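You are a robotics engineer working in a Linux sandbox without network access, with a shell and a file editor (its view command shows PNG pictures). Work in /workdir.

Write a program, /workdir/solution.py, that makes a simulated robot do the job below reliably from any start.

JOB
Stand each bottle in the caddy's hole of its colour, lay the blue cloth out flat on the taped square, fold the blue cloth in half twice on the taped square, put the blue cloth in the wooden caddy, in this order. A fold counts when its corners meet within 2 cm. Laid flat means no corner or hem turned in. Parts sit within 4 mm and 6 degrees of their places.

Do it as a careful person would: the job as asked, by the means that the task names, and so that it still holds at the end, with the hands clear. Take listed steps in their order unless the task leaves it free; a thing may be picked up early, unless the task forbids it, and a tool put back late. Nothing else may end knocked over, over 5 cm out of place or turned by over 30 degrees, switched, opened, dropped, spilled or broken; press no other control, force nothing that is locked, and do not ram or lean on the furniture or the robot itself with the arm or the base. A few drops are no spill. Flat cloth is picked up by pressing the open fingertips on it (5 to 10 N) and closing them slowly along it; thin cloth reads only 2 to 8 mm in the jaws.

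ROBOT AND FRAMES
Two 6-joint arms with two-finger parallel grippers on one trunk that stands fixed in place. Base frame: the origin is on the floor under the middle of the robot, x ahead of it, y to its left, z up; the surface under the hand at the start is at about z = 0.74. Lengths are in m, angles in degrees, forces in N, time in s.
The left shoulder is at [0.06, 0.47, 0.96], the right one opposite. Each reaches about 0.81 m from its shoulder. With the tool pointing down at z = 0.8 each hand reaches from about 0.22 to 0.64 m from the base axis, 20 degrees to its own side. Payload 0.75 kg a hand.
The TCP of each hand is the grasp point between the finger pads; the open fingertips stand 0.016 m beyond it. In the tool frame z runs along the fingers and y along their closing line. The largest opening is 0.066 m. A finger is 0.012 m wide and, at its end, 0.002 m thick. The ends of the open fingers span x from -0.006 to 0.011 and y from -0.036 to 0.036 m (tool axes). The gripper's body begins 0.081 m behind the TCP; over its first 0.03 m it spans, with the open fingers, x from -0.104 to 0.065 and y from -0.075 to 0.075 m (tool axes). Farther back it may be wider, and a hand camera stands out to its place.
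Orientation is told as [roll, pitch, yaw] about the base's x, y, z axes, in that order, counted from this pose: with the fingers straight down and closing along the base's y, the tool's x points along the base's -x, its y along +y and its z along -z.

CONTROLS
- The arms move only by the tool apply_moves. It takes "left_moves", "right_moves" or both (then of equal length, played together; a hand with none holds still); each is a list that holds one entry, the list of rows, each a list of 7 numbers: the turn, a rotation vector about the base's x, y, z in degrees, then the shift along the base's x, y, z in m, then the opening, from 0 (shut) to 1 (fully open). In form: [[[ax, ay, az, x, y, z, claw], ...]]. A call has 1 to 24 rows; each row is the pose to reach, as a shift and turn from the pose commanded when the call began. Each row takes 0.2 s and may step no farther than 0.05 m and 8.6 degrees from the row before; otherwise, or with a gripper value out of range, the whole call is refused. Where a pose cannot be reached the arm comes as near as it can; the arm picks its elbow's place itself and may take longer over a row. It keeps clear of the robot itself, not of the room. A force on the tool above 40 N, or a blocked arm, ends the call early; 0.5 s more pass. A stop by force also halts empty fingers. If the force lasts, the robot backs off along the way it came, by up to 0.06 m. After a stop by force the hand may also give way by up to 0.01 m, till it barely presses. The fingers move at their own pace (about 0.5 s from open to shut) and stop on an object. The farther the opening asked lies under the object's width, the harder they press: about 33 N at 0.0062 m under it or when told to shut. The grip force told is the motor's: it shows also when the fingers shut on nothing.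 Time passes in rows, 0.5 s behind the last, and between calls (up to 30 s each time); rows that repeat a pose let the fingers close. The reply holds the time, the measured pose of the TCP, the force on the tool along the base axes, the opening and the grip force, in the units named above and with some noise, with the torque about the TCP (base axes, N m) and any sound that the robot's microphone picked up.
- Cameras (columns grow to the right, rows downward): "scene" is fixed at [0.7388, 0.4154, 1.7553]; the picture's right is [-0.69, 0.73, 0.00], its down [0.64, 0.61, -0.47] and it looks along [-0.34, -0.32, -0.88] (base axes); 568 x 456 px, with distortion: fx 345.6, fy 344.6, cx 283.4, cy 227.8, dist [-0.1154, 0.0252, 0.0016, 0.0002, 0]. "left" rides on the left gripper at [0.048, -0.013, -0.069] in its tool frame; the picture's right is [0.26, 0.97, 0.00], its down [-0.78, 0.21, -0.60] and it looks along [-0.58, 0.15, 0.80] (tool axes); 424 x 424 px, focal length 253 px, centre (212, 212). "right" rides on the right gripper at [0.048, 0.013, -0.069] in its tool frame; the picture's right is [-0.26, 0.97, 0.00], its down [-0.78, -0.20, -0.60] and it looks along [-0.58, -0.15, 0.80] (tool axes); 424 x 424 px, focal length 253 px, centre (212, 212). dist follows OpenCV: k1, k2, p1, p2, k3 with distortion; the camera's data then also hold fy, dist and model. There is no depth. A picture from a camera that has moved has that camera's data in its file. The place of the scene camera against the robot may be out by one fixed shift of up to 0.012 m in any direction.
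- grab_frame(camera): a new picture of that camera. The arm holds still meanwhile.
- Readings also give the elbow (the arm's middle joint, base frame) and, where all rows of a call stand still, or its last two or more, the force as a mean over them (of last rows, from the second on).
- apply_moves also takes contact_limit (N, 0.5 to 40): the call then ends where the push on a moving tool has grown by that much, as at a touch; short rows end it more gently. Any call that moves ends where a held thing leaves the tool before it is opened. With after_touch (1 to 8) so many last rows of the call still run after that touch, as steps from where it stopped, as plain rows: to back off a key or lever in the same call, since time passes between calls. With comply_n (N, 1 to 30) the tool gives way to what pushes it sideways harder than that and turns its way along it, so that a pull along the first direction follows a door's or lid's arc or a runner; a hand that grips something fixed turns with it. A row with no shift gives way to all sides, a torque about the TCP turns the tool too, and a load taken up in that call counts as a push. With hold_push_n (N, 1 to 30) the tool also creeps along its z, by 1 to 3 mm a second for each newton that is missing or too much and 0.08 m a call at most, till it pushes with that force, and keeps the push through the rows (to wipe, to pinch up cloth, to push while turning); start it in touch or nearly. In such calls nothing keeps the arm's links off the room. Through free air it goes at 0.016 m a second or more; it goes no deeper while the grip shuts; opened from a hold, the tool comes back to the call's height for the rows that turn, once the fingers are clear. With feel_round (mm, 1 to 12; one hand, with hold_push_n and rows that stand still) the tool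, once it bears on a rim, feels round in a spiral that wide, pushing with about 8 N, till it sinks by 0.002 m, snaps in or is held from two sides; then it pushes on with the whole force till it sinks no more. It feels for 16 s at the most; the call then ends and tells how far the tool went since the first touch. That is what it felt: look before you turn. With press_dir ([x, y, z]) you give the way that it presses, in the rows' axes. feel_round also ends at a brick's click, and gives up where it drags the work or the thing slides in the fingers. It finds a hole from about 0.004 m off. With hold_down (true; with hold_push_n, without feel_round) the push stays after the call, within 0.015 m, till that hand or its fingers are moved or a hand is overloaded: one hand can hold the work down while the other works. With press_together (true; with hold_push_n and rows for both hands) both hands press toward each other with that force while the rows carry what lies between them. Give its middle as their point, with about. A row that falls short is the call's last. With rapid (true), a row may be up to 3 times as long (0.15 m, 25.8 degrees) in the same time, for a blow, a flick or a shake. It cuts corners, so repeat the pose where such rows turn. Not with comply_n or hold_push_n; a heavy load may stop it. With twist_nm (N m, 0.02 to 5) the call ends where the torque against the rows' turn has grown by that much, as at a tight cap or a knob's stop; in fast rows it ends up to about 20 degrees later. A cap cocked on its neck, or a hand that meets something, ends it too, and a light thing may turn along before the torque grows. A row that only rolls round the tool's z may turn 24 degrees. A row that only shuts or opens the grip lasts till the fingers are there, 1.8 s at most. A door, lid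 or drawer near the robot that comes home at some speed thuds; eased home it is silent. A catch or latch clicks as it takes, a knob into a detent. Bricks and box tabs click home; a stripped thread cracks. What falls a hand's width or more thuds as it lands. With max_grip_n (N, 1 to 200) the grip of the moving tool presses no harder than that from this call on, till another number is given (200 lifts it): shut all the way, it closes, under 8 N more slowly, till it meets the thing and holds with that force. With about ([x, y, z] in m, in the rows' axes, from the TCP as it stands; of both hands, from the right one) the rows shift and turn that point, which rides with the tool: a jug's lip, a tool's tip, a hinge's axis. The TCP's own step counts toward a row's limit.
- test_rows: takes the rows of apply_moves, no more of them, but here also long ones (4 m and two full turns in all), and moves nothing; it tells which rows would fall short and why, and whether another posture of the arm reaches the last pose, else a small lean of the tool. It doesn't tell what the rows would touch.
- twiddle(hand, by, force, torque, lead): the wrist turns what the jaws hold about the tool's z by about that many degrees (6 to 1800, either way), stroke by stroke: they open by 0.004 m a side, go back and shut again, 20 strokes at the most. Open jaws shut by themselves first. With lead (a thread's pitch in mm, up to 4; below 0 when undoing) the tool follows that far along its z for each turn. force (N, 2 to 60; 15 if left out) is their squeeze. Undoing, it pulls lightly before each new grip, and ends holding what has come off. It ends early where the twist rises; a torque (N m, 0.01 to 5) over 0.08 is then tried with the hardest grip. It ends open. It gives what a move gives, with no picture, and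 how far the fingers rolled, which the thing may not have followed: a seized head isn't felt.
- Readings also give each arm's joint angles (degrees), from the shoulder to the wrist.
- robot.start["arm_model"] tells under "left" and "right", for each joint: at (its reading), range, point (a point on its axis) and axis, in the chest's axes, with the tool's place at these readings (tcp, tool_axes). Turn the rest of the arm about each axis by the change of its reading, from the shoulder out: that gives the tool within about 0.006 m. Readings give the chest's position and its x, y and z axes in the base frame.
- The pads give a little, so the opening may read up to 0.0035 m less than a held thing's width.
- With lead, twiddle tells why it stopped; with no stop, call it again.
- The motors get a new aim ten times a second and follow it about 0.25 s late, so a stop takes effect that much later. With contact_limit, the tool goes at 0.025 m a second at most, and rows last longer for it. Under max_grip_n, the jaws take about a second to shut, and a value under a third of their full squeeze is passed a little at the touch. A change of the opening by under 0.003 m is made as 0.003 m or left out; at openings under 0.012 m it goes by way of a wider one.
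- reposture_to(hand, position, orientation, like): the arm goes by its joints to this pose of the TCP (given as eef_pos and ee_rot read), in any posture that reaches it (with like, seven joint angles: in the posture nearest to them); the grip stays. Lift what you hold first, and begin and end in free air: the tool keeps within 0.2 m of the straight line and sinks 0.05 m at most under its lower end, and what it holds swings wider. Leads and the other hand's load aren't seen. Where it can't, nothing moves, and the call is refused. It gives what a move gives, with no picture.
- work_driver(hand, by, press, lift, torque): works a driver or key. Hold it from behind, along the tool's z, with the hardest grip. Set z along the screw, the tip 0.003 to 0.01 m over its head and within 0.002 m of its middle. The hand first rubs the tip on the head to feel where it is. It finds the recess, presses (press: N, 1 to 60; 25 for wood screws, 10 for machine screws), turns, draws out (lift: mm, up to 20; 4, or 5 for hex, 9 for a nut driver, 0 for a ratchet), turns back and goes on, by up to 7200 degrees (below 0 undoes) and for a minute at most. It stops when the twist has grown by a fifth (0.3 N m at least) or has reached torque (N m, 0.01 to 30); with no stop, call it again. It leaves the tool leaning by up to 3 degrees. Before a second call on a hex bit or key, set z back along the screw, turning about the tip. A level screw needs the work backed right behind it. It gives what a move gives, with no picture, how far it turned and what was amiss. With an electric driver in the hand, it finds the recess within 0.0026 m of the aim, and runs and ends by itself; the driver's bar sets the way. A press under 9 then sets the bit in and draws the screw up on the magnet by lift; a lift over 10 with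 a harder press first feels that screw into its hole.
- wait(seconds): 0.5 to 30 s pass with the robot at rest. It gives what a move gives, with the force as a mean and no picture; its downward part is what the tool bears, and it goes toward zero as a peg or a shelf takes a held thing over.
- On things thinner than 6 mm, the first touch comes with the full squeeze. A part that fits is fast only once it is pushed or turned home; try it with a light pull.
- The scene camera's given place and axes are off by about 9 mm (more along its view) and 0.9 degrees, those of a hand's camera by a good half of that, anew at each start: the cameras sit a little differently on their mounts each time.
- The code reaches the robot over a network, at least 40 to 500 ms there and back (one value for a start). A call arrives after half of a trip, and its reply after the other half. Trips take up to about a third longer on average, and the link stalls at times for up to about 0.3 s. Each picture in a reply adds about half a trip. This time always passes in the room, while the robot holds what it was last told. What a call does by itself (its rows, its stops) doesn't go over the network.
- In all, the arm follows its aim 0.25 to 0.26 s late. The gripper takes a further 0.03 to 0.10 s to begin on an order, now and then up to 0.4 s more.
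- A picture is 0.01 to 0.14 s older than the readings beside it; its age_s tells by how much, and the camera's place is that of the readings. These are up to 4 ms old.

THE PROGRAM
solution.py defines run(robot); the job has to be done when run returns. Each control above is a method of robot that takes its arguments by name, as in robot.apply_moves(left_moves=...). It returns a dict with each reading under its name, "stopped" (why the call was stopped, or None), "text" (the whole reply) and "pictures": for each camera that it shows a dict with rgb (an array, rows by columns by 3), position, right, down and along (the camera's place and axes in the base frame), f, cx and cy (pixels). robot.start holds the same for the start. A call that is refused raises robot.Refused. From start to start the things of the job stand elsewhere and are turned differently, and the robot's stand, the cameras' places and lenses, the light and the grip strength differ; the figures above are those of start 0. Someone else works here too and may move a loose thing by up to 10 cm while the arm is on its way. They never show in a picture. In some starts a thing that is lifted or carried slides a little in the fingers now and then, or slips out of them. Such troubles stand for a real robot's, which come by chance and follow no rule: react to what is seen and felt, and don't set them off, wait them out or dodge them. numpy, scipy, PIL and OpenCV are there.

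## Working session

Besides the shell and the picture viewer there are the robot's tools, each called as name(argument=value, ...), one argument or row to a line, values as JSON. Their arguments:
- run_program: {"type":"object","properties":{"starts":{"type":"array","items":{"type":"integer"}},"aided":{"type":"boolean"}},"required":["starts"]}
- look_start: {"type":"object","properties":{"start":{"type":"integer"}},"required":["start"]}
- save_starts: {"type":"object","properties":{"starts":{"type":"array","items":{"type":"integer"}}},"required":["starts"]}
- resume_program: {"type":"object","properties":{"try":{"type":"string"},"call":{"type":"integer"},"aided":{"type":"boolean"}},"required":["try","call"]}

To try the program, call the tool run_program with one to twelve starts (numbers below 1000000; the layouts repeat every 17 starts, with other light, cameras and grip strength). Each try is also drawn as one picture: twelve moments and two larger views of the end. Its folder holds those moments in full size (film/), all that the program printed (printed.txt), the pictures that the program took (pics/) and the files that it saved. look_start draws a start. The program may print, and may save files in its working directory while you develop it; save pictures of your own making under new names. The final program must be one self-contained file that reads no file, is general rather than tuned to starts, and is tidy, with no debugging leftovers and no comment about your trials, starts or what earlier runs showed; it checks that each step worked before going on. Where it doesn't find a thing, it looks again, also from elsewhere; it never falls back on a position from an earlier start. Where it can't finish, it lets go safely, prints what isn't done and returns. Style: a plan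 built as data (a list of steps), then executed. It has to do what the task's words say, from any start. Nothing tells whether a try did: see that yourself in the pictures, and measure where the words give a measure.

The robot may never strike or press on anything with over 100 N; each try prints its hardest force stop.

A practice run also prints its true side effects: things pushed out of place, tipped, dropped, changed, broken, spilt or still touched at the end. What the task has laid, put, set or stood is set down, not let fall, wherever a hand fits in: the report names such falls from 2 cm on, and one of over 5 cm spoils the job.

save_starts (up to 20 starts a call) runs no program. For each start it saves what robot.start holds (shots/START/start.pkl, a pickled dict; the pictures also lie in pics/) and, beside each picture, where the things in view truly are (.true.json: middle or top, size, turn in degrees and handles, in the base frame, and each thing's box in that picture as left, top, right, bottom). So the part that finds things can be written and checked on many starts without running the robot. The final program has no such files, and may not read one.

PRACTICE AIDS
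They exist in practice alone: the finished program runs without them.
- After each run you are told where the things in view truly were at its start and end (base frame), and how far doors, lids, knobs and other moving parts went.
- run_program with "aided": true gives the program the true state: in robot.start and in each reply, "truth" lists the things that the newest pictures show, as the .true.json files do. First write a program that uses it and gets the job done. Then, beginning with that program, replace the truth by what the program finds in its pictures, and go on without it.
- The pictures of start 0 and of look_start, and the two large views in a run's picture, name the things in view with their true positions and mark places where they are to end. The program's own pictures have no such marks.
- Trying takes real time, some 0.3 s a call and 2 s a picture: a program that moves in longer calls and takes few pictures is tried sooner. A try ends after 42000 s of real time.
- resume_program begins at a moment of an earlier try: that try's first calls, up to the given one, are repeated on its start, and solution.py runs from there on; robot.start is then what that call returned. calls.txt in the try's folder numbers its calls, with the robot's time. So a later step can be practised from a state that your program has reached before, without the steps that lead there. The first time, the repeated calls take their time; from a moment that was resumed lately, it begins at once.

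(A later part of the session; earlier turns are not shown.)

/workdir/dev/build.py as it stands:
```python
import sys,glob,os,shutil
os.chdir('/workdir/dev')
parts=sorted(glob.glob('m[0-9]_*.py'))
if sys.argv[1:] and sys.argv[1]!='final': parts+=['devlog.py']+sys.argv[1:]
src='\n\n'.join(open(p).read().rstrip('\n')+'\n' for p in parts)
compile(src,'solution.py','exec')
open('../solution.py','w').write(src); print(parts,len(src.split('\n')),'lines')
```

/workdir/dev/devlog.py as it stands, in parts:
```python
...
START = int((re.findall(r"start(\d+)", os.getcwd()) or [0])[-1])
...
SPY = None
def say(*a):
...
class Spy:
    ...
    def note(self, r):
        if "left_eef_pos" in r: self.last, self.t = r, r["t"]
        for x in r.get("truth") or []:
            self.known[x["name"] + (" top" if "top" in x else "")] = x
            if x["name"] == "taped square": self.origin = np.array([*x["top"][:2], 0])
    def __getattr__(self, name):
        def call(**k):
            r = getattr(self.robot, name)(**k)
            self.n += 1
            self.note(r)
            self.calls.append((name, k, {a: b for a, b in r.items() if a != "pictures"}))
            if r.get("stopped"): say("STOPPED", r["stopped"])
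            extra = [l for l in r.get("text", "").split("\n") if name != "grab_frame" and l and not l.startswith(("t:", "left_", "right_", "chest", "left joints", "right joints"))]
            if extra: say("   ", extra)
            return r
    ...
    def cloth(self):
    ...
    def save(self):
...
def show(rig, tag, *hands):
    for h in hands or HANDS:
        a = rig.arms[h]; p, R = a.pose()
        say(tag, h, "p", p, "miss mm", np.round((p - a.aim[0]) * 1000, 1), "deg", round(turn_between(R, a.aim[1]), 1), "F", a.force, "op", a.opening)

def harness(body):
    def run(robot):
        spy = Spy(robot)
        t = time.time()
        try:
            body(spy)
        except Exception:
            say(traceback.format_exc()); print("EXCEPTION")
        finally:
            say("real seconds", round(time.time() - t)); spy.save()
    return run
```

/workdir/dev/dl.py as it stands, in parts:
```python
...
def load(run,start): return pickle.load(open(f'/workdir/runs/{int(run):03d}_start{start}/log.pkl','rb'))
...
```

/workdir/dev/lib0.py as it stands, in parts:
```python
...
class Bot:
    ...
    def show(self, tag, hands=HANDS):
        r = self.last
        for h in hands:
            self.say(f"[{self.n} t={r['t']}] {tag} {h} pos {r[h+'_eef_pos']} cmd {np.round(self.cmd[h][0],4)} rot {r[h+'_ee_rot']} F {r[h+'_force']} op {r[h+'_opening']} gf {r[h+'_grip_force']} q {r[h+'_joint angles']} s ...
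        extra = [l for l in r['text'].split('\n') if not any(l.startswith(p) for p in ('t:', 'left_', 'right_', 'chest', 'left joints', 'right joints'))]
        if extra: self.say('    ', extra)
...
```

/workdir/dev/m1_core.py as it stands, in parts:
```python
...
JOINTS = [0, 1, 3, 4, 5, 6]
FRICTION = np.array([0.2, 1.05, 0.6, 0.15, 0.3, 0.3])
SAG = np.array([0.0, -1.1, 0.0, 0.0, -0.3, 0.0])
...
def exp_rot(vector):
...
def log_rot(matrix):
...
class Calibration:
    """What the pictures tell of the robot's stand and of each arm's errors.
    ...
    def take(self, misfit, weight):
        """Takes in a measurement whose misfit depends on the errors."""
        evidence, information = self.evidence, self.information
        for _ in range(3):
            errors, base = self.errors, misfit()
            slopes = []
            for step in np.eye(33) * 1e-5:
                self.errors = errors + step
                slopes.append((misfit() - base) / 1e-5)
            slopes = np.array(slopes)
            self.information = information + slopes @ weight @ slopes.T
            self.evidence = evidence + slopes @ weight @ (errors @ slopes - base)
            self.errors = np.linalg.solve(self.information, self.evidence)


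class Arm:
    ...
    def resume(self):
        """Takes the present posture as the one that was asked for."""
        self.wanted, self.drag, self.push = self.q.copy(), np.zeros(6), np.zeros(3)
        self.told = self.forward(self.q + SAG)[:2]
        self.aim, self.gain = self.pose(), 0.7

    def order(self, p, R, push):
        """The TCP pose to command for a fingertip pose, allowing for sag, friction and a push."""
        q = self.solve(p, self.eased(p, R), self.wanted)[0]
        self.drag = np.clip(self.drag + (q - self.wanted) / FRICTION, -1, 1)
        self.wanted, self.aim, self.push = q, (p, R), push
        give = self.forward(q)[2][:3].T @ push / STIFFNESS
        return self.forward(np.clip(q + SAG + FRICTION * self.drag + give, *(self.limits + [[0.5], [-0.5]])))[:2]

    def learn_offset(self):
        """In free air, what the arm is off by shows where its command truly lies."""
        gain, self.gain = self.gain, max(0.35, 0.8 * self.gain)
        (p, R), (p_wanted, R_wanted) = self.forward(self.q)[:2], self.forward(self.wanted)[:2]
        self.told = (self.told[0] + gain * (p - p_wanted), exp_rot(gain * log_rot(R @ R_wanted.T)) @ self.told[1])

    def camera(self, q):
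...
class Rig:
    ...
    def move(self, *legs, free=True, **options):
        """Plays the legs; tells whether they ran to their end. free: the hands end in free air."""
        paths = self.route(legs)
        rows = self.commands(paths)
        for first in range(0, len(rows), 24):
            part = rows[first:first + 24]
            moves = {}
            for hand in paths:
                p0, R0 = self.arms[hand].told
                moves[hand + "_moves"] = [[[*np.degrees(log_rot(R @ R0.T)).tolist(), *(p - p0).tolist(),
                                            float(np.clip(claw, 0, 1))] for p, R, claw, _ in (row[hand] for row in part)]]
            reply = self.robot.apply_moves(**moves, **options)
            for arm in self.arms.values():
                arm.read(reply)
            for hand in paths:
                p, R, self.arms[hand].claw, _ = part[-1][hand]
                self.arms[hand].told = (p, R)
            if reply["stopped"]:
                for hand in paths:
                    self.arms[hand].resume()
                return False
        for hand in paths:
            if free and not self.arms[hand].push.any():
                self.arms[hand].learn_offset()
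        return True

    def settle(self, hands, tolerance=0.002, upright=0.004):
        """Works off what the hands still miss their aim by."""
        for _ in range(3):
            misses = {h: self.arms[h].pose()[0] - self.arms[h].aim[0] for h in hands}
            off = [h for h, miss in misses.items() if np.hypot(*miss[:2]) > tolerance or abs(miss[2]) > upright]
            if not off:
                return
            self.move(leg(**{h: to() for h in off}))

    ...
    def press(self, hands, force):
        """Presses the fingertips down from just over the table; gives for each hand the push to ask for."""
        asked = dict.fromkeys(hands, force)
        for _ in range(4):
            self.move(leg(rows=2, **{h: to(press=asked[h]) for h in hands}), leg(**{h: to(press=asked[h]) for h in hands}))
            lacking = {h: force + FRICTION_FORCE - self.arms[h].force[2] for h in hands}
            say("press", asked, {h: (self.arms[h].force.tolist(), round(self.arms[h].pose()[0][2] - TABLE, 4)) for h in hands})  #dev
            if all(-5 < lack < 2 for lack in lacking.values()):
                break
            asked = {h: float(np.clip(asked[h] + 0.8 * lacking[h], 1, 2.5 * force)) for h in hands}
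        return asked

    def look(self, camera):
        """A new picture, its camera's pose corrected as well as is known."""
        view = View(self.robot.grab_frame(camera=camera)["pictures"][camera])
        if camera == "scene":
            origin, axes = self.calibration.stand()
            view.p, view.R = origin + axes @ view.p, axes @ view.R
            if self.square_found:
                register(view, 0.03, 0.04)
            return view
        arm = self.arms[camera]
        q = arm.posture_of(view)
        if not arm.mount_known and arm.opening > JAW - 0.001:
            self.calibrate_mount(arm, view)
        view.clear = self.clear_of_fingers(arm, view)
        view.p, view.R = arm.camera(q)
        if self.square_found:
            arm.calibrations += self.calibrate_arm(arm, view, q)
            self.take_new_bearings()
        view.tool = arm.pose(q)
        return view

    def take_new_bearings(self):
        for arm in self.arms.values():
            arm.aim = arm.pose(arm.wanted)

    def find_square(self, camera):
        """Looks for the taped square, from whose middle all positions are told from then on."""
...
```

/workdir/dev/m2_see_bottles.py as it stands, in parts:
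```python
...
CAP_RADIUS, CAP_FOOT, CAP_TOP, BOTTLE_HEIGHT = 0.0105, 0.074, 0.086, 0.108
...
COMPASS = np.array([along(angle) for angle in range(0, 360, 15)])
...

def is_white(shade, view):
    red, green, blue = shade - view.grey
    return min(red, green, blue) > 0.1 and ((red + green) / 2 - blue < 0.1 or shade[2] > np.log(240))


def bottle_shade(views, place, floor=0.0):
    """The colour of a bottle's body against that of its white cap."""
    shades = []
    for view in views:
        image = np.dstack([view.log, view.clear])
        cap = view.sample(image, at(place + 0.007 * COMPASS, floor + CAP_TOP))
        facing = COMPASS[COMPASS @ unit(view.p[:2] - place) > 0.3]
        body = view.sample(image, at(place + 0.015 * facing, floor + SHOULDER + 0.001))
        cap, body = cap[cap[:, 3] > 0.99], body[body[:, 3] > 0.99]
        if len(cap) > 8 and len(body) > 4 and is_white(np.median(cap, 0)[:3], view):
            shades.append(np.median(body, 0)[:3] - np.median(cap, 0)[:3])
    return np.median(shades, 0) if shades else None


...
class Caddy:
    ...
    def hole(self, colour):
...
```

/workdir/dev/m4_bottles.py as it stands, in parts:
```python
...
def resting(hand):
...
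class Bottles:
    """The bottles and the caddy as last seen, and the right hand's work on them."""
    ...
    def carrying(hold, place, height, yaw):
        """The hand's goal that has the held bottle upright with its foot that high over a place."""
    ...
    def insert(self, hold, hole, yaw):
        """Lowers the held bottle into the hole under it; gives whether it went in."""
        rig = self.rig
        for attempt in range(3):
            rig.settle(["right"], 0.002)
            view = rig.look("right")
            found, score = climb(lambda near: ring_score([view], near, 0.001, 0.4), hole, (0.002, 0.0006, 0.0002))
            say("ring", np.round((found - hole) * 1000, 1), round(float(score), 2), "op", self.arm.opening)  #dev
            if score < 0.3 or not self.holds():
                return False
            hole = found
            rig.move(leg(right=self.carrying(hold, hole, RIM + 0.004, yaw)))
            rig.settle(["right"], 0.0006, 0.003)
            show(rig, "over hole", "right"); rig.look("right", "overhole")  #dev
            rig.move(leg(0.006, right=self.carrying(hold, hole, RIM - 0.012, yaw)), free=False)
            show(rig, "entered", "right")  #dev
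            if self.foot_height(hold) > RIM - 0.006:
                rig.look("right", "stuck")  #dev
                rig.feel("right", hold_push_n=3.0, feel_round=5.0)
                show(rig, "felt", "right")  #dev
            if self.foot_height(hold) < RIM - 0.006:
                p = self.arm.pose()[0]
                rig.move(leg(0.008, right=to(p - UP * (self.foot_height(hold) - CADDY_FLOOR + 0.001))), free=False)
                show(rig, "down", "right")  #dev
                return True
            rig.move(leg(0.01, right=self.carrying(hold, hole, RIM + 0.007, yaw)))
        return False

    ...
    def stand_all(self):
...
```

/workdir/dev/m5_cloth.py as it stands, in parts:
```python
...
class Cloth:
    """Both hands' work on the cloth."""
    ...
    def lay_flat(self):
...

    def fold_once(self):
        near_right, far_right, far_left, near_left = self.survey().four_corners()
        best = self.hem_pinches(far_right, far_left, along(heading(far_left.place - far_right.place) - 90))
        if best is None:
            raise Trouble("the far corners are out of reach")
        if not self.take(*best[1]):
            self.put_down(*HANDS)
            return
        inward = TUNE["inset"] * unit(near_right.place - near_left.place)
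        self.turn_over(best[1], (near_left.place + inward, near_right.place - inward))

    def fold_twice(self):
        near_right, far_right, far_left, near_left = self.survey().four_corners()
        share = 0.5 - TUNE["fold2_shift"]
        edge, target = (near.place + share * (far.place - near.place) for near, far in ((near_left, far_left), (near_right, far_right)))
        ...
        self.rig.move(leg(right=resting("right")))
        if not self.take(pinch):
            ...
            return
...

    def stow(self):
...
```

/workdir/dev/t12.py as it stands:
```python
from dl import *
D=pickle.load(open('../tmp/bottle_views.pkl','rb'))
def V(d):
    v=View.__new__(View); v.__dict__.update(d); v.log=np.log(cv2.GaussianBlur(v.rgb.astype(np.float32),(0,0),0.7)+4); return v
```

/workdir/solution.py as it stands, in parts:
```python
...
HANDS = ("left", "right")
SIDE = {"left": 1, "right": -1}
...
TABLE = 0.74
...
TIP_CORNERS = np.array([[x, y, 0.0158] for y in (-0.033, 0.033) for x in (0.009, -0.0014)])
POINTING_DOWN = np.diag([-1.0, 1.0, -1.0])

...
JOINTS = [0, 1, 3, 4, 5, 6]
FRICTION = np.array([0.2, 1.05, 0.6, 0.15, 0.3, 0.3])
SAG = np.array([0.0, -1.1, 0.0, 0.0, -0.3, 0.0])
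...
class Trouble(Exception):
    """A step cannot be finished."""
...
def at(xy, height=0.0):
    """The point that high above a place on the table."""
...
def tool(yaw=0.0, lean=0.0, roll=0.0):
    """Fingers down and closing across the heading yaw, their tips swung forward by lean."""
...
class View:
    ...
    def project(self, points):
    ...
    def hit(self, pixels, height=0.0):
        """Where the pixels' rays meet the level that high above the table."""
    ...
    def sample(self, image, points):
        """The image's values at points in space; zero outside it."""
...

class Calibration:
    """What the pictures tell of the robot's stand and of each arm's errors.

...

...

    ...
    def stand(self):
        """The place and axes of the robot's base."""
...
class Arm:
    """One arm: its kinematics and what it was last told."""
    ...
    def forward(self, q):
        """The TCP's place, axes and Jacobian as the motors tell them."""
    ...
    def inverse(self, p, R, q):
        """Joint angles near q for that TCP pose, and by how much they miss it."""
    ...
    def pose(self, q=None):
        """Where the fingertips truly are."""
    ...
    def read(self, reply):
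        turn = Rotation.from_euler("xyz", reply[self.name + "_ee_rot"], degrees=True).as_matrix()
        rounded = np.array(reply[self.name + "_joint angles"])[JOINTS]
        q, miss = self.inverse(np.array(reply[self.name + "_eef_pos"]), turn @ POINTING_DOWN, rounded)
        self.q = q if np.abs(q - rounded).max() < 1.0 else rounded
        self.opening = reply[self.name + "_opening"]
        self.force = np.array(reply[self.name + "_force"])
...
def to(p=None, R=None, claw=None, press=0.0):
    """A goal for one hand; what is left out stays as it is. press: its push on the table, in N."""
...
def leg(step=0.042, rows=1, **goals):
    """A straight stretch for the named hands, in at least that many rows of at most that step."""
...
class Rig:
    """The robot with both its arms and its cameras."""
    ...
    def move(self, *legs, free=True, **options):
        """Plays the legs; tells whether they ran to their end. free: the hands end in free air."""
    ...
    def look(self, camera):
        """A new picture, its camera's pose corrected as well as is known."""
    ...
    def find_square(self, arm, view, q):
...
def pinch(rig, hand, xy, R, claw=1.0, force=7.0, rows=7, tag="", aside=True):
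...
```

View /workdir/tmp/sheet.png

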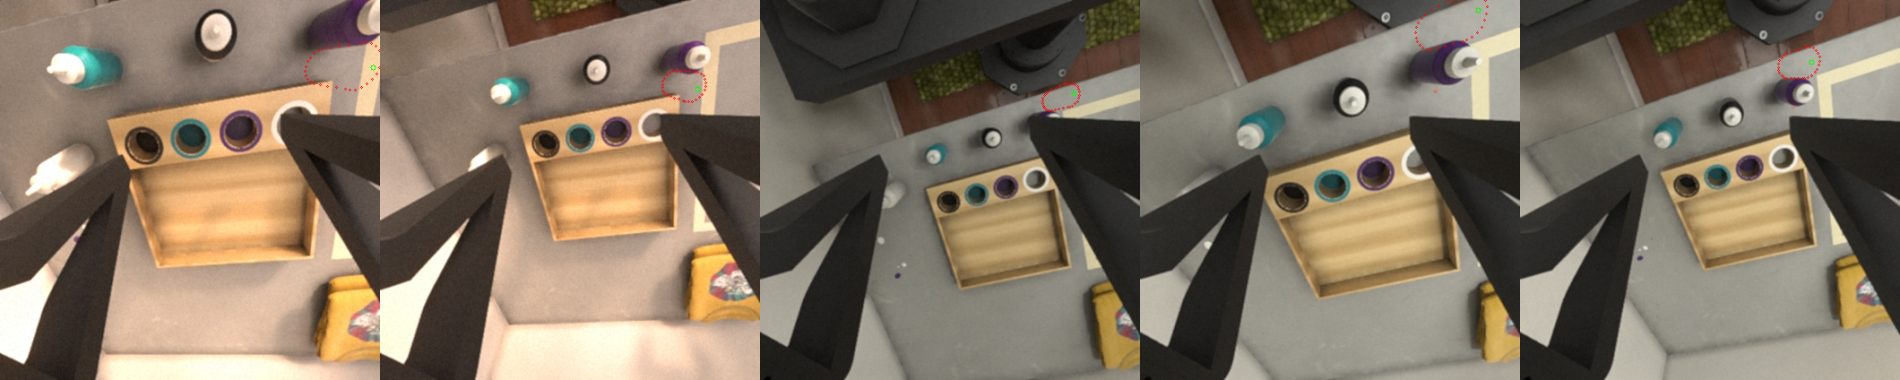

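```bash
cd /workdir/dev; python3 - <<'E'
s=open('m2_see_bottles.py').read()
a=s.index('def is_white('); b=s.index('def bottle_shade(')
s=s[:a]+'''def shows_cap(view, place, floor):
    """Whether the view shows a white cap there, shaded round its nozzle as no bare surface is."""
    image = np.dstack([view.log, view.clear])
    top = view.sample(image, at(place + np.linspace(0.001, 0.0085, 5)[:, None, None] * COMPASS, floor + CAP_TOP))
    top = top[top[..., 3] > 0.99, :3]
    if len(top) < 60:
        return False
    red, green, blue = np.median(top, 0) - view.grey
    shading = np.ptp(np.percentile(top.mean(1), [3, 97]))
    return np.median(top[:, 2]) > np.log(235) or (blue > 0.05 and (red + green) / 2 - blue < 0.1 and shading > 0.07)


'''+s[b:]
s=s.replace("is_white(np.median(cap, 0)[:3], view)","shows_cap(view, place, floor)")
open('m2_see_bottles.py','w').write(s)
E
python3 t13.py | cut -d'|' -f1 | awk '{printf "%s %s %s %s %s; ",$1,$(NF-3),$(NF-2),$(NF-1),$NF} END {print ""}'
cat > m6_plan.py <<'E'
# ---------------------------------------------------------------- the plan

def get_bearings(rig):
    """Finds the taped square and calibrates both arms on it."""
    for hand in HANDS:
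        rig.look(hand)
    if not any(rig.find_square(camera) for camera in ("scene", *HANDS)):
        rig.move(leg(**{hand: to([0.3, SIDE[hand] * 0.25, TABLE + 0.35], tool(-SIDE[hand] * 70), 1.0) for hand in HANDS}))
        if not any(rig.find_square(camera) for camera in ("scene", *HANDS)):
            raise Trouble("the taped square is not to be seen")
    for place, height, yaw, lean in (((-0.08, 0.21), 0.35, -90, 10), ((0.0, 0.2), 0.24, -90, 0), ((-0.12, 0.16), 0.25, -20, 0)):
        rig.move(leg(**{h: to(at(np.array(place) * [1, SIDE[h]], height), tool(SIDE[h] * yaw, lean), 1.0) for h in HANDS}),
                 leg(left=to(), right=to()))
        for hand in HANDS:
            rig.look(hand)
    say("calibrated", [(a.calibrations, a.mount_known) for a in rig.arms.values()], rig.calibration.stand()[0])  #dev
    if min(arm.calibrations for arm in rig.arms.values()) < 1:
        raise Trouble("the tape does not show in the hands' cameras")
E
python3 - <<'E'
s=open('/workdir/dev/devlog.py').read()
s=s.replace('def harness(body):','''def truth_of(colour, place):
    x = SPY.known.get(colour + " squeeze bottle")
    return None if x is None or place is None else (np.round((place - (np.array(x["centre"]) - SPY.origin)[:2]) * 1000, 1).tolist(), round(x["centre"][2] - 0.794, 4), x["tilt"])

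def report_bottles(b):
    c = SPY.known.get("wooden caddy")
    say("BOTTLES caddy", np.round(b.caddy.middle, 4), round(b.caddy.yaw, 1), "".join(k[0] for k in b.caddy.colours), "true", c and np.array(c["centre"]) - SPY.origin - [0.0825, 0, 0], "stood", {k: truth_of(k, b.caddy.hole(k)) for k in b.stood}, "loose", {k: truth_of(k, p) for k, p in b.loose.items()})

def cloth_mm():
    C = SPY.cloth()
    return None if C is None else np.round((C - at([0, 0])) * 1000).astype(int).tolist()

def report_cloth(o):
    SPY.log[-1]["tag"], SPY.log[-2]["tag"] = "surveyr", "surveyl"
    say("SURVEY open", SPY.known.get("blue cloth", {}).get("lies_open"), cloth_mm(), "area", round(o.area / 0.265 ** 2, 2), o.found and [np.round(np.array(x) * k).tolist() for x, k in zip(o.box(), (1000, 1, 1000))])

def report_hold(pinch):
    C = SPY.cloth()
    say("   hold", pinch.hand, "op", round(pinch.arm.opening * 1000, 1), "corners at", None if C is None else np.round(np.linalg.norm(C - pinch.arm.pose()[0], axis=1) * 1000).astype(int).tolist())

def harness(body):''')
open('/workdir/dev/devlog.py','w').write(s)
s=open('/workdir/dev/build.py').read()
s=s.replace("compile(src","if sys.argv[1:]==['final']: src=''.join(l for l in src.splitlines(True) if not l.rstrip().endswith('#dev'))\ncompile(src")
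open('/workdir/dev/build.py','w').write(s)
E
cat > e7.py <<'E'
@harness
def run(robot):
    V = START % 17
    TUNE.update(bite=[0.03, 0.022, 0.04][V % 3], wipe=[0.0, 0.03][V // 3 % 2], fold_wipe=[0.0, 0.03][V % 2], shoulder=V % 4 != 3, rounds=7)
    say(TUNE)
    rig = Rig(robot); get_bearings(rig)
    bottles = Bottles(rig); cloth = Cloth(rig, bottles)
    rig.move(leg(left=resting("left")))
    try: bottles.stand_all()
    except Exception: say(traceback.format_exc())
    SPY.save()
    cloth.lay_flat(); SPY.save()
    say("FOLD 1"); cloth.fold_once()
    say("FOLD 2"); cloth.fold_twice()
    say("STOW"); cloth.stow()
    rig.move(leg(right=to(at((0.0, -0.35), 0.25), tool(0), 1.0))); rig.look("right", "end"); say("END", cloth_mm())
E
cat > mock.py <<'E'
"""dry run of solution.py on a kinematic stand-in with drawn pictures: catches exceptions, refused rows and unreachable poses"""
import sys,pickle,os,inspect
import numpy as np, cv2
os.chdir('/workdir/tmp')
g={}; exec(compile(open('/workdir/solution.py').read(),'solution.py','exec'),g)
from scipy.spatial.transform import Rotation as Ro
start=pickle.load(open('/workdir/runs/006_start0/calls.pkl','rb'))['start']
arms={h:g['Arm'](h,start,g['Calibration']()) for h in g['HANDS']}
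O=np.array([0.432,0]); at=g['at']; CIRC=g['COMPASS']
COL=dict(white=(235,235,235),violet=(90,40,130),teal=(20,140,140),black=(30,30,30))
s=0.1325
SHAPES=dict(heap=[(.12,.25),(.22,.24),(.25,.36),(.13,.38)],mid=[(-.06,-.05),(.05,-.07),(.09,.06),(-.03,.08)],kite=[(.11,.17),(-.1,.0),(-.125,-.08),(-.04,-.1)],
  fold=[(.1,.156),(-.125,.016),(.015,-.21),(.1,-.156)],skew=[(-.15,-.12),(.11,-.16),(.15,.1),(-.11,.14)],flat=[(-s-.01,-s),(s-.01,-s),(s-.01,s),(-s-.01,s)],half=[(-s-.01,-s),(-.01,-s),(-.01,s),(-s-.01,s)],quarter=[(-s-.01,-s),(-.01,-s),(-.01,0),(-s-.01,0)],
  tray=[(-.02,-.415),(.11,-.415),(.11,-.285),(-.02,-.285)])
class Mock:
    class Refused(Exception): pass
    def __init__(s):
        s.start=start; s.t=0; s.cmd={h:a.told for h,a in arms.items()}; s.claw={h:1 for h in arms}; s.k=0; s.held=None; s.shape='heap'; s.low=dict.fromkeys(arms,0); s.f=dict.fromkeys(arms,0)
        s.b={x['name'].split()[0]:np.r_[np.array(x['centre'][:2])-O,0] for x in start['truth'] if 'bottle' in x['name']}
    def tips(s,h): p,R=arms[h].forward(arms[h].q)[:2]; return p+R@g['TIP']-[*O,0.74]
    def reply(s,text=''):
        r=dict(t=round(s.t,1),stopped=None,text=text)
        for h,a in arms.items():
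            p,R=a.forward(a.q)[:2]
            r.update({h+'_eef_pos':p,h+'_ee_rot':Ro.from_matrix(R@g['POINTING_DOWN']).as_euler('xyz',degrees=True),h+'_joint angles':np.insert(a.q,2,0),h+'_opening':max(0.033 if s.held and h=='right' else 0.002,s.claw[h]*0.066),h+'_force':[0,0,s.f[h]],h+'_grip_force':0})
        return r
    def apply_moves(s,**k):
        text=''; stack=[f.function for f in inspect.stack(0)]
        for h,a in arms.items():
            if h+'_moves' not in k: continue
            rows=np.array(k[h+'_moves'][0]); assert len(rows)<=24; p0,R0=s.cmd[h]; p1,R1=p0,R0; n=len(rows)
            for row in rows:
                p,R=p0+row[3:6],g['exp_rot'](np.radians(row[:3]))@R0
                f=3 if k.get('rapid') else 1
                assert g['dist'](p,p1)<=0.05*f and g['turn_between'](R,R1)<=8.6*f; p1,R1=p,R
                last=a.q; q,m=a.inverse(p,R,a.q+g['SAG']+g['FRICTION']*np.sign(0)); q=q-g['SAG']; a.q=np.clip(a.q,q-g['FRICTION'],q+g['FRICTION'])
                if m>0.003: text=f'{h} out of reach {p} {q.round()}'
                if np.abs(a.q-last).max()>30*f: text=f'{h} jump {last.round()} {q.round()}'
                z=s.tips(h)[2]; s.f[h]=0
                if z<0:
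                    pp,RR=a.forward(a.q)[:2]; a.q=a.inverse(pp-[0,0,z],RR,a.q)[0]; s.f[h]=3-400*z
                if h=='right':
                    t=s.tips(h)
                    if s.held and row[6]>0.6: s.held=None
                    if s.held: s.b[s.held]=t-[0,0,0.046]
                    elif row[6]<0.3: s.held=next((c for c,b in s.b.items() if np.hypot(*(b-t)[:2])<0.01 and t[2]<0.07),None)
            s.cmd[h]=p,R; s.claw[h]=row[6]
        if 'trail' in stack: s.shape='kite'
        if 'release' in stack:
            for fn,shape in (('fetch','mid'),('open_up','fold'),('spread','flat'),('fold_once','half'),('fold_twice','quarter'),('stow','tray')):
                if fn in stack: s.shape=shape
        s.t+=0.2*n+0.7; return s.reply(text)
    def wait(s,seconds): s.t+=seconds; return s.reply()
    def grab_frame(s,camera):
        s.k+=1; s.t+=0.4; pic=dict(start['pictures'][camera])
        if camera!='scene':
            a=arms[camera]; p,R=a.forward(a.q)[:2]; Rc=R@a.mount[1]
            pic.update(position=p+R@a.mount[0],right=Rc[:,0],down=Rc[:,1],along=Rc[:,2])
        v=g['View'](pic); H,W=v.rgb.shape[:2]; P=v.hit(np.stack(np.meshgrid(np.arange(W*1.),np.arange(H*1.)),-1))
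        im=np.full((H,W,3),120,np.uint8); x,y=np.abs(P[...,0]-0.432),np.abs(P[...,1])
        im[(x<.17)&(y<.19)&((x>.15)|(y>.17))]=(220,215,170)
        def fill(pts,col):
            pts=np.array(pts,float).reshape(-1,3)+[*O,0]
            if ((pts-v.p)@v.R[:,2]).min()>0.01: cv2.fillConvexPoly(im,cv2.convexHull((np.clip(v.project(pts),-3000,3000)*16).astype(np.int32)),col,cv2.LINE_AA,4)
        Q=v.hit(np.stack(np.meshgrid(np.arange(W*1.),np.arange(H*1.)),-1),0.032); im[(np.abs(Q[...,0]-0.447)<.118)&(np.abs(Q[...,1]+.35)<.118)]=(200,160,100)
        for k,c in enumerate(('black','teal','violet','white')): fill(at([-0.0675,-0.35+(k-1.5)*0.0557]+0.0235*CIRC,0.032),COL[c])
        m=np.zeros((H,W),np.uint8); sh=np.array(SHAPES[s.shape])+O; ins=np.ones((H,W),bool)
        for a_,b_ in zip(sh,np.roll(sh,-1,0)): ins&=((b_-a_)[0]*(P[...,1]-a_[1])-(b_-a_)[1]*(P[...,0]-a_[0]))>0
        im[ins]=(45,80,125)
        for c,b in sorted(s.b.items(),key=lambda e:-np.linalg.norm(e[1][:2]+O-v.p[:2])):
            fill([at(b[:2]+0.017*CIRC,z) for z in (b[2] if not 0.002<b[2]<0.02 else 0.032,b[2]+0.066)],COL[c]); fill([at(b[:2]+0.0105*CIRC,b[2]+z) for z in (0.074,0.086)],(245,245,245))
        pic['rgb']=im
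        return dict(pictures={camera:pic},truth=start['truth'],text='')
g['run'](Mock())
E
python3 build.py e7.py && time python3 mock.py 2>&1 | cut -c1-230 > ../tmp/mock.txt; wc ../tmp/mock.txt; grep -v -e rated -e "in hole" -e " press " -e "hold " ../tmp/mock.txt | head -60
```

```text
0 w:-- v:6 t:3 b:4; 0 w:5 v:1 t:4 b:3; 0 w:312 v:3 t:1 b:3; 2 w:2 v:3 t:5 b:2; 2 w:2 v:1 t:2 b:2; 2 w:1 v:3 t:1 b:1; 3 w:1 v:-- t:0 b:1; 3 w:2 v:2 t:1 b:2; 3 w:1 v:2 t:0 b:2; 4 w:2 v:2 t:-- b:1; 4 w:2 v:2 t:2 b:1; 4 w:1 v:3 t:1 b:1; 5 w:6 v:6 t:6 b:6; 5 w:7 v:7 t:4 b:4; 5 w:2 v:1 t:3 b:2; 7 w:3 v:2 t:-- b:2; 7 w:1 v:2 t:2 b:1; 7 w:1 v:2 t:-- b:1; 8 w:4 v:-- t:5 b:4; 8 w:2 v:1 t:3 b:2; 8 w:4 v:4 t:2 b:2; 9 w:2 v:1 t:-- b:1; 9 w:2 v:2 t:2 b:1; 9 w:1 v:1 t:1 b:1; 11 w:-- v:-- t:3 b:3; 11 w:1 v:1 t:-- b:1; 11 w:303 v:4 t:1 b:1; 
['m1_core.py', 'm2_see_bottles.py', 'm3_see_cloth.py', 'm4_bottles.py', 'm5_cloth.py', 'm6_plan.py', 'devlog.py', 'e7.py'] 1679 lines
  121  1727 10923 ../tmp/mock.txt
[0 t=0.0] {'bite': 0.03, 'tip_bite': 0.035, 'inset': 0.016, 'press': 7.0, 'roll': 2.0, 'rows': 6, 'drop': 0.005, 'wipe': 0.0, 'fold_wipe': 0.0, 'fold_drop': 0.008, 'shoulder': True, 'stretch_from': 0.24, 'fold2_shift': 0.0, 'round
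[17 t=18.0] BOTTLES caddy [-0.0673 -0.3501] 0.0 btvw true [-0.0675 -0.35    0.756 ] stood {} loose {'teal': ([0.1, 0.0], 0.0, 0), 'white': ([0.1, 0.3], 0.0, 0), 'black': ([0.0, 0.0], 0.0, 0), 'violet': ([0.0, 0.3], 0.0, 0)}
[19 t=20.3] close white 29 {'white': [0.4, -0.4]} true ([0.5, -0.1], 0.0, 0)
[21 t=24.1] grasp right p [-0.0584 -0.5341  0.7859] miss mm [ 0.1 -0.  -0.1] deg 0.0 F [0 0 0] op 0.033
[26 t=31.1] ring [ 0.2 -0.2] 0.51 op 0.033
[27 t=32.4] over hole right p [-0.0672 -0.2663  0.822 ] miss mm [-0.1  0.3  0.1] deg 0.0 F [0 0 0] op 0.033
[29 t=34.1] entered right p [-0.0706 -0.2686  0.8038] miss mm [-3.5 -2.  -2.2] deg 0.6 F [0 0 0] op 0.033
[30 t=35.4] down right p [-0.0738 -0.2708  0.7878] miss mm [-3.3 -2.2 -2.2] deg 0.6 F [0 0 0] op 0.033
[33 t=40.6] BOTTLES caddy [-0.0676 -0.3499] 0.1 btvw true [-0.0675 -0.35    0.756 ] stood {} loose {'black': ([0.1, 0.0], 0.0, 0), 'violet': ([0.1, 0.5], 0.0, 0), 'teal': ([0.1, -0.8], 0.0, 0)}
[35 t=42.9] BOTTLES caddy [-0.0672 -0.3499] 0.0 btvw true [-0.0675 -0.35    0.756 ] stood {} loose {'teal': ([0.1, 0.4], 0.0, 0), 'black': ([0.1, 0.0], 0.0, 0), 'violet': ([0.1, 0.5], 0.0, 0)}
[37 t=46.8] BOTTLES caddy [-0.0673 -0.35  ] 0.0 btvw true [-0.0675 -0.35    0.756 ] stood {} loose {'violet': ([0.1, 0.5], 0.0, 0), 'teal': ([0.3, 0.4], 0.0, 0), 'black': ([0.0, 0.1], 0.0, 0)}
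[39 t=49.3] BOTTLES caddy [-0.0673 -0.3501] 0.0 btvw true [-0.0675 -0.35    0.756 ] stood {} loose {'violet': ([0.1, 0.5], 0.0, 0), 'teal': ([0.3, 0.4], 0.0, 0), 'black': ([0.0, 0.1], 0.0, 0)}
[41 t=51.8] BOTTLES caddy [-0.0673 -0.3501] -0.0 btvw true [-0.0675 -0.35    0.756 ] stood {} loose {'violet': ([0.1, 0.5], 0.0, 0), 'teal': ([0.3, 0.4], 0.0, 0), 'black': ([0.0, 0.1], 0.0, 0)}
[43 t=55.9] BOTTLES caddy [-0.0673 -0.3501] 0.0 btvw true [-0.0675 -0.35    0.756 ] stood {} loose {'violet': ([0.1, 0.5], 0.0, 0), 'teal': ([0.3, 0.4], 0.0, 0), 'black': ([0.0, 0.1], 0.0, 0)}
[43 t=55.9] Traceback (most recent call last):
  File "solution.py", line 1671, in run
    try: bottles.stand_all()
         ~~~~~~~~~~~~~~~~~^^
  File "solution.py", line 1188, in stand_all
    self.survey(1)
    ~~~~~~~~~~~^^^
  File "solution.py", line 1048, in survey
    raise Trouble("the caddy or a bottle is not to be seen")
Trouble: the caddy or a bottle is not to be seen

[46 t=58.8] SURVEY open 0.31 [[195, 316, 1], [242, 260, 3], [117, 376, 34], [111, 421, 1]] area 0.12 [[85.0, 115.0], -5.0, [7.0, 15.0, 1.0, 9.0]]
[58 t=81.5] SURVEY open 0.31 [[195, 316, 1], [242, 260, 3], [117, 376, 34], [111, 421, 1]] area 0.22 [[121.0, 137.0], -12.0, [2.0, 12.0, 2.0, 7.0]]
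[58 t=81.5] OPEN UP left [-0.03   0.078] 1.0
[61 t=88.7]    vertex shift left [-0.1  1.6]
[67 t=97.0]    shut left lean -8 off [-7.5  6.6] slid out 5.6 F [ 0.      0.     10.0149]
[72 t=109.1] TRAIL 0.343 (array([-0.04 , -0.101]), 0.311, 103, 1.5)
[74 t=112.4]    vertex shift right [0.3 1.5]
[81 t=122.0]    shut right lean 0 off [-8.2 -9.2] slid out 2.3 F [ 0.     0.    10.387]
[85 t=128.5]    stretch 0.342 0.342 [[0, 0, 0], [0, 0, 0]] [0.002, 0.002]
[86 t=129.6]    stretch 0.362 0.362 [[0, 0, 0], [0, 0, 0]] [0.002, 0.002]
[89 t=135.1] laid left p [0.1101 0.1804 0.745 ] miss mm [ 0.1  0.2 -0. ] deg 0.0 F [0 0 0] op 0.002
[89 t=135.1] laid right p [ 0.1098 -0.1802  0.745 ] miss mm [-0.2 -0.  -0. ] deg 0.1 F [0 0 0] op 0.002
[95 t=142.1] SURVEY open 0.31 [[195, 316, 1], [242, 260, 3], [117, 376, 34], [111, 421, 1]] area 0.67 [[262.0, 264.0], 32.0, [3.0, 3.0, 138.0, 1.0]]
[95 t=142.1]   hem 2.1 [0.099 0.153] [-0.124  0.015] (0.0, [16, 16])
[95 t=142.1]   hem 2.1 [-0.124  0.015] [ 0.014 -0.209] (1.3, [24, -16])
[95 t=142.1] SPREAD [array([0.085, 0.145]), array([-0.111,  0.024])]
[97 t=145.8]    vertex shift left [1.8 3.3]
[98 t=145.8]    vertex shift right [-0.7  0.7]
[105 t=154.9]    shut left lean 16 off [-10.6   6.8] slid out 0.5 F [ 0.      0.     10.3544]
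[105 t=154.9]    shut right lean 16 off [ -4.8 -10.1] slid out -2.8 F [ 0.      0.     10.6032]
[110 t=162.2]    stretch 0.262 0.261 [[0, 0, 0], [0, 0, 0]] [0.002, 0.002]
[111 t=163.3]    stretch 0.282 0.282 [[0, 0, 0], [0, 0, 0]] [0.002, 0.002]
[112 t=164.4]    stretch 0.302 0.301 [[0, 0, 0], [0, 0, 0]] [0.002, 0.002]
[113 t=165.5]    stretch 0.322 0.321 [[0, 0, 0], [0, 0, 0]] [0.002, 0.002]
[114 t=166.6]    stretch 0.342 0.341 [[0, 0, 0], [0, 0, 0]] [0.002, 0.002]
[115 t=167.7]    stretch 0.362 0.362 [[0, 0, 0], [0, 0, 0]] [0.002, 0.002]
[118 t=173.6] laid left p [-0.1123  0.1778  0.7503] miss mm [ 2.2 -2.   5.3] deg 0.8 F [0 0 0] op 0.002
[118 t=173.6] laid right p [-0.1123 -0.1778  0.7502] miss mm [2.2 2.  5.2] deg 0.8 F [0 0 0] op 0.002
[124 t=179.4] SURVEY open 0.31 [[195, 316, 1], [242, 260, 3], [117, 376, 34], [111, 421, 1]] area 0.98 [[264.0, 264.0], 0.0, [2.0, 3.0, 1.0, 3.0]]
[124 t=179.4] FOLD 1
[127 t=181.5] SURVEY open 0.31 [[195, 316, 1], [242, 260, 3], [117, 376, 34], [111, 421, 1]] area 0.98 [[264.0, 264.0], 0.0, [2.0, 3.0, 1.0, 3.0]]
[129 t=185.0]    vertex shift left [0.8 1.3]
[130 t=185.0]    vertex shift right [ 0.8 -1.3]
[136 t=192.8]    shut left lean 16 off [-6.  4.] slid out -4.6 F [ 0.      0.     10.3215]
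[136 t=192.8]    shut right lean 16 off [-6. -4.] slid out -4.6 F [ 0.      0.     10.2735]
real	0m28.977s
user	0m28.081s
sys	0m1.070s
```

```bash
cd /workdir/dev; cat > t19.py <<'E'
from dl import *
def series(run,st,h):
    d=pickle.load(open(f'../runs/{run:03d}_start{st}/calls.pkl','rb')); a=Arm(h,d['start'],Calibration())
    q0=a.q.copy(); p,R=a.forward(a.q)[:2]; c=q0.copy(); out=[]
    for name,k,r in d['calls']:
        if name!='apply_moves': continue
        if r['stopped']: break
        if h+'_moves' not in k: continue
        path=[c]
        for row in np.array(k[h+'_moves'][0]):
            pp,RR=p+row[3:6],exp_rot(np.radians(row[:3]))@R; c,m=a.inverse(pp,RR,c); path.append(c)
        p,R=pp,RR; before=a.q.copy(); a.read(r); z=a.forward(a.q)[0][2]
        out.append(dict(path=np.array(path),q=a.q.copy(),before=before,z=z,F=a.force,T=np.array(r[h+'_torque']),J=a.forward(a.q)[2],miss=m,p=a.forward(a.q)[0]))
    return a,out
if __name__=='__main__':
  for st in range(7):
    for h in HANDS:
        a,S=series(6,st,h); F=FRICTION.copy(); rows=[]
        # direction from a play operator on the commanded path
        x=S[0]['path'][0].copy()
        for s in S:
            for c in s['path']: x=np.clip(x,c-F,c+F)
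            s['drag']=(s['path'][-1]-x)/F
        S=[s for s in S if s['z']>0.775 and s['miss']<1e-3 and s['q'][2]>20]
        D=np.array([s['path'][-1]-s['q'] for s in S]); G=np.array([s['drag'] for s in S]); Jz=np.array([s['J'][2] for s in S]); Ji=np.array([np.degrees(np.linalg.inv(s['J'])) for s in S])
        tau=np.array([s['J'].T@np.r_[s['F'],s['T']] for s in S])
        # unknowns: cartesian offset(6), friction(6), const sag(6), gravity sag(6)
        A=np.concatenate([Ji*0.01,G[:,:,None]*np.eye(6),np.ones_like(G)[:,:,None]*np.eye(6),Jz[:,:,None]*np.eye(6)],2); ok=np.abs(G)>0.99
        w=np.linalg.lstsq(np.vstack([A[ok],0.03*np.eye(24)]),np.r_[D[ok],np.zeros(24)],rcond=None)[0]; res=(D-A@w)
        K=[np.polyfit(D[:,j]-(A@np.r_[w[:6],np.zeros(6),w[12:]])[:,j],tau[:,j],1)[0] for j in range(6)]
        print(st,h[0],len(S),'off',(w[:3]*10).round(1),'fric',w[6:12].round(2),'sag',w[12:18].round(1),'grav',w[18:].round(1)[[1,2,4]],'res',np.array([res[ok[:,j],j].std() for j in range(6)]).round(2),'K',np.round(K,1))
E
python3 t19.py
```

```text
0 l 17 off [-44.3  77.  -50. ] fric [ -0.91   4.98   0.58   3.68  -5.6  -14.92] sag [  0.2   9.5   5.8  13.4 -26.4 -56.9] grav [  24.5   23.9 -415.9] res [ 6.02  6.26  6.67 11.96 11.73 34.08] K [ 0. -0.  0.  0.  0.  0.]
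0 r 22 off [ 82.9 -32.6 -40.4] fric [-3.07  4.43  2.91 -9.66  3.21 -6.9 ] sag [ 4.4 18.  64.4 27.  16.3 28.8] grav [  23.5  260.1 -437.5] res [ 6.43  5.89  7.6   9.1  10.67 22.7 ] K [ 0.  -0.  -0.1 -0.  -0.   0. ]
1 l 34 off [ 70.9 -28.5  -3.7] fric [ 0.59  1.47 -0.05  0.12 -0.88 -1.65] sag [ 1.5 -1.1  8.8  0.7  5.1  1. ] grav [   9.8    0.9 -127.9] res [ 2.46  2.68  3.16  3.06  4.73 10.92] K [-0.  -0.1  0.1 -0.  -0.  -0. ]
1 r 29 off [-36.9  -5.3   1.3] fric [ 0.73  1.19  0.7  -0.12 -1.71  8.21] sag [ 1.2  1.8  1.9 -5.2 -3.6 27. ] grav [ 0.3 19.3 15.1] res [ 1.21  1.24  2.76  1.53  1.94 24.61] K [ 0.  -0.4  0.1  0.  -0.2  0. ]
2 l 31 off [  7.   -6.  -10.6] fric [0.16 1.13 0.24 0.6  0.53 0.22] sag [ 0.4  0.2  0.9  0.2  0.4 -1.8] grav [  4.8   0.3 -14.4] res [0.32 0.86 1.62 0.83 1.38 0.24] K [ 0.1 -0.4  0.  -0.  -0.1 -0. ]
2 r 30 off [-2.5  1.  -0.5] fric [0.12 0.72 0.37 0.16 0.24 0.13] sag [-0.4  1.6 -0.5  0.3 -0.2 -0.5] grav [ 4.7 -1.1 -5.8] res [0.22 0.19 0.24 0.11 0.22 0.23] K [-0.1  0.  -3.3 -0.6 -0.3  0. ]
3 l 31 off [  0.8  -2.9 -12. ] fric [0.29 1.02 0.52 0.36 0.32 0.3 ] sag [-0.   0.3  2.7 -0.2  0.3 -2. ] grav [ 3.8  9.7 -3.5] res [0.28 0.35 0.49 0.66 0.52 0.26] K [-0.8 -0.2 -1.4 -0.1  0.4 -0. ]
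3 r 31 off [ 1.  -2.6 -7.6] fric [0.03 0.89 0.78 0.13 0.52 0.13] sag [ 0.7  1.   3.1 -0.3  0.4 -0.8] grav [ 4.2 12.4 -1.3] res [0.33 0.83 1.64 0.35 1.3  0.31] K [-0.2 -0.  -0.6 -0.1  0.3 -0. ]
4 l 29 off [-44.9  -7.9 -19.1] fric [-0.39  0.39  2.15 -0.29  0.09 -0.2 ] sag [ 5.5 -0.8  2.1  3.3  2.1  4.7] grav [ -3.   30.7 -76.3] res [5.16 3.44 4.71 1.85 4.   4.35] K [ 0.   0.  -0.1 -0.   0.  -0. ]
4 r 18 off [ 104.2  -98.8 -116.5] fric [-3.91  4.42  7.02 -2.8  -8.36  0.05] sag [  6.1  13.2  -1.5  33.1  15.1 -33.4] grav [ -5.9  87.1 -25.3] res [ 7.57 10.25  9.62 17.93 17.86 34.45] K [ 0. -0. -0. -0.  0. -0.]
5 l 11 off [ 6.2 -0.5 -2.4] fric [ 0.36  0.91  0.85 -0.27  0.71  0.06] sag [ 1.  -0.2  1.2 -1.2 -1.4  5.7] grav [  2.8  -0.8 -24.5] res [0.3  0.26 0.75 0.58 0.76 0.3 ] K [-0.3  0.4 -0.5  0.1  0.5 -0. ]
5 r 11 off [-2.  -2.4 -0.3] fric [-0.03  0.9   0.52  0.18  0.18  0.18] sag [-0.2  1.9  0.   0.6 -0.3 -1.2] grav [ 5.2  1.1 -1.1] res [0.21 0.09 0.1  0.16 0.17 0.21] K [ 0.2  0.2 -4.5 -0.3 -0.6 -0. ]
6 l 32 off [  4.4  -1.5 -11.7] fric [ 0.23  1.31 -0.48  0.48  0.9   0.11] sag [ 0.3  2.5 -5.3  0.3  0.5 -0.6] grav [  7.8 -13.6 -13.2] res [0.22 0.95 1.96 0.69 1.63 0.19] K [-0.4 -0.4  0.1 -0.  -0.1 -0. ]
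6 r 31 off [-0.6 -1.6  0.7] fric [-0.05  0.99  0.25  0.17  0.07  0.1 ] sag [-0.2  2.6 -2.6  0.9 -0.4 -1.2] grav [  8.  -11.   -4.5] res [0.23 0.17 0.21 0.13 0.23 0.22] K [ 1.   0.1 -4.5 -0.7 -1.2 -0. ]
```

```bash
cd /workdir/dev; python3 - <<'E'
s=open('m1_core.py').read()
def rep(a,b,n=1):
    global s
    assert s.count(a)==n,(a,s.count(a)); s=s.replace(a,b)
rep("FRICTION = np.array([0.2, 1.05, 0.6, 0.15, 0.3, 0.3])","FRICTION = np.array([0.15, 0.85, 0.45, 0.13, 0.25, 0.2])")
rep("self.aim, self.gain = self.pose(), 0.7","self.aim = self.pose()")
rep("(q - self.wanted) / FRICTION, -1, 1)","(q - self.wanted) / 0.08, -1, 1)")
rep('''        gain, self.gain = self.gain, max(0.35, 0.8 * self.gain)
        (p, R), (p_wanted, R_wanted) = self.forward(self.q)[:2], self.forward(self.wanted)[:2]
        self.told = (self.told[0] + gain * (p - p_wanted), exp_rot(gain * log_rot(R @ R_wanted.T)) @ self.told[1])
''','''        found = self.wanted + 0.9 * (self.q - self.wanted)
        (p, R), (p_wanted, R_wanted) = self.forward(found)[:2], self.forward(self.wanted)[:2]
        self.told, self.wanted = (self.told[0] + p - p_wanted, R @ R_wanted.T @ self.told[1]), found
''')
rep('''            self.take_new_bearings()
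        view.tool''','''        view.tool''')
rep('''    def take_new_bearings(self):
        for arm in self.arms.values():
            arm.aim = arm.pose(arm.wanted)

''','')
rep('''            self.take_new_bearings()
''','''            for arm in self.arms.values():
                arm.aim = arm.pose(arm.wanted)
''')
rep('''        for _ in range(3):
            misses = {h''','''        for _ in range(4):
            misses = {h''')
rep('''            off = [h for h, miss''','''            say("      settle", {h: np.round(m * 1000, 1).tolist() for h, m in misses.items()})  #dev
            off = [h for h, miss''')
open('m1_core.py','w').write(s)
s=open('mock.py').read()
s=s.replace("a.q=np.clip(a.q,q-g['FRICTION'],q+g['FRICTION'])","FR=np.array([.2,1.0,.55,.15,.3,.25]); a.q=np.clip(a.q,q-FR,q+FR)")
open('mock.py','w').write(s)
s=open('m4_bottles.py').read()
s=s.replace('''            rig.move(leg(0.006, right=self.carrying(hold, hole, RIM - 0.012, yaw)), free=False)''','''            rig.move(leg(right=self.carrying(hold, hole, RIM + 0.002, yaw)),
                     leg(0.005, right=self.carrying(hold, hole, RIM - 0.012, yaw)), free=False)''')
open('m4_bottles.py','w').write(s)
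E
python3 build.py e7.py && python3 mock.py 2>&1 | cut -c1-200 > ../tmp/mock.txt; grep -e settle -e "over hole" -e entered -e down -e grasp ../tmp/mock.txt | head -24; grep -v -e rated -e "in hole" -e " press " -e "hold " -e settle ../tmp/mock.txt | tail -22;  grep -e reach -e jump ../tmp/mock.txt
```

```text
['m1_core.py', 'm2_see_bottles.py', 'm3_see_cloth.py', 'm4_bottles.py', 'm5_cloth.py', 'm6_plan.py', 'devlog.py', 'e7.py'] 1677 lines
[20 t=22.4]       settle {'right': [0.5, -0.1, 0.0]}
[21 t=24.1] grasp right p [-0.0591 -0.5337  0.7857] miss mm [-0.2  0.  -0.3] deg 0.1 F [0 0 0] op 0.033
[22 t=28.4]       settle {'right': [0.0, 0.3, 0.5]}
[24 t=29.7]       settle {'right': [-0.1, 0.2, 0.0]}
[24 t=29.7] over hole right p [-0.0674 -0.2665  0.8217] miss mm [-0.1  0.2  0. ] deg 0.0 F [0 0 0] op 0.033
[26 t=31.6] entered right p [-0.0674 -0.2664  0.8057] miss mm [-0.1  0.2 -0. ] deg 0.1 F [0 0 0] op 0.033
[27 t=32.9] down right p [-0.0673 -0.2663  0.7897] miss mm [ 0.1  0.1 -0. ] deg 0.1 F [0 0 0] op 0.033
[33 t=43.3]       settle {'right': [0.3, 0.3, 0.1]}
[34 t=45.0] grasp right p [-0.1475 -0.2308  0.7859] miss mm [-0.1  0.1 -0.1] deg 0.0 F [0 0 0] op 0.033
[35 t=48.1]       settle {'right': [-0.2, 0.2, 0.2]}
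[37 t=49.4]       settle {'right': [0.0, -0.1, 0.0]}
[37 t=49.4] over hole right p [-0.0675 -0.3225  0.8219] miss mm [ 0.  -0.1  0. ] deg 0.1 F [0 0 0] op 0.033
[39 t=51.3] entered right p [-0.0675 -0.3225  0.8059] miss mm [ 0.1 -0.1 -0. ] deg 0.1 F [0 0 0] op 0.033
[40 t=52.6] down right p [-0.0673 -0.3226  0.7899] miss mm [ 0.1 -0.1 -0. ] deg 0.1 F [0 0 0] op 0.033
[46 t=62.2]       settle {'right': [0.5, -0.3, 0.1]}
[47 t=63.9] grasp right p [-0.1548 -0.46    0.7859] miss mm [-0.1  0.1 -0.1] deg 0.0 F [0 0 0] op 0.033
[48 t=67.4]       settle {'right': [-0.0, 0.1, 0.5]}
[50 t=68.7]       settle {'right': [0.0, -0.0, 0.0]}
[50 t=68.7] over hole right p [-0.0674 -0.3778  0.8219] miss mm [ 0. -0.  0.] deg 0.1 F [0 0 0] op 0.033
[52 t=70.6] entered right p [-0.0675 -0.3774  0.8059] miss mm [-0.1  0.5 -0. ] deg 0.0 F [0 0 0] op 0.033
[53 t=71.9] down right p [-0.0675 -0.3773  0.7899] miss mm [ 0.1  0.  -0. ] deg 0.0 F [0 0 0] op 0.033
[59 t=81.7]       settle {'right': [0.4, 0.3, 0.1]}
[60 t=83.4] grasp right p [-0.1565 -0.3408  0.7859] miss mm [-0.1  0.  -0.1] deg 0.0 F [0 0 0] op 0.033
[61 t=86.5]       settle {'right': [0.2, -0.2, 0.3]}
[160 t=230.7]    vertex shift right [ 0.8 -1.9]
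[166 t=238.5]    shut left lean 16 off [-6.1  4.1] slid out -4.1 F [ 0.    0.   10.21]
[166 t=238.5]    shut right lean 16 off [-6.1 -4.1] slid out -4.1 F [ 0.      0.     10.0742]
[172 t=243.3]    corners [[195, 316, 1], [242, 260, 3], [117, 376, 34], [111, 421, 1]]
[173 t=245.2] set left p [-0.091   0.1152  0.7482] miss mm [ 0.2 -0.1  0.2] deg 0.0 F [0 0 0] op 0.002
[173 t=245.2] set right p [-0.091  -0.1149  0.7482] miss mm [0.2 0.1 0.2] deg 0.0 F [0 0 0] op 0.002
[175 t=245.2]    corners [[195, 316, 1], [242, 260, 3], [117, 376, 34], [111, 421, 1]]
[176 t=248.5] FOLD 2
[179 t=251.0] SURVEY open 0.31 [[195, 316, 1], [242, 260, 3], [117, 376, 34], [111, 421, 1]] area 0.49 [[132.0, 264.0], 0.0, [2.0, 3.0, 3.0, 3.0]]
[182 t=257.4]    edge shift left [np.float64(0.00099999999999998)]
[189 t=267.0]    shut left lean 0 off [-7.6  7.9] slid out 3.6 F [0.     0.     9.1699]
[193 t=271.6]    corners [[195, 316, 1], [242, 260, 3], [117, 376, 34], [111, 421, 1]]
[194 t=273.1] set left p [-0.0761 -0.0722  0.7482] miss mm [0.1 0.  0.2] deg 4.2 F [0 0 0] op 0.002
[194 t=273.1] set right p [-0.1196 -0.4201  1.061 ] miss mm [ 0.4 -0.1  1. ] deg 0.2 F [0 0 0] op 0.066
[195 t=273.1]    corners [[195, 316, 1], [242, 260, 3], [117, 376, 34], [111, 421, 1]]
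[196 t=276.0] STOW
[199 t=279.7] SURVEY open 0.31 [[195, 316, 1], [242, 260, 3], [117, 376, 34], [111, 421, 1]] area 0.24 [[131.0, 132.0], 0.0, [2.0, 2.0, 3.0, 1.0]]
[202 t=286.1]    edge shift right [np.float64(0.00099999999999998)]
[208 t=294.4]    shut right lean 0 off [-5.4 -8.4] slid out -3.4 F [ 0.      0.     10.2536]
[213 t=302.5]    corners [[195, 316, 1], [242, 260, 3], [117, 376, 34], [111, 421, 1]]
[217 t=310.6] END [[195, 316, 1], [242, 260, 3], [117, 376, 34], [111, 421, 1]]
[217 t=310.6] real seconds 24
```

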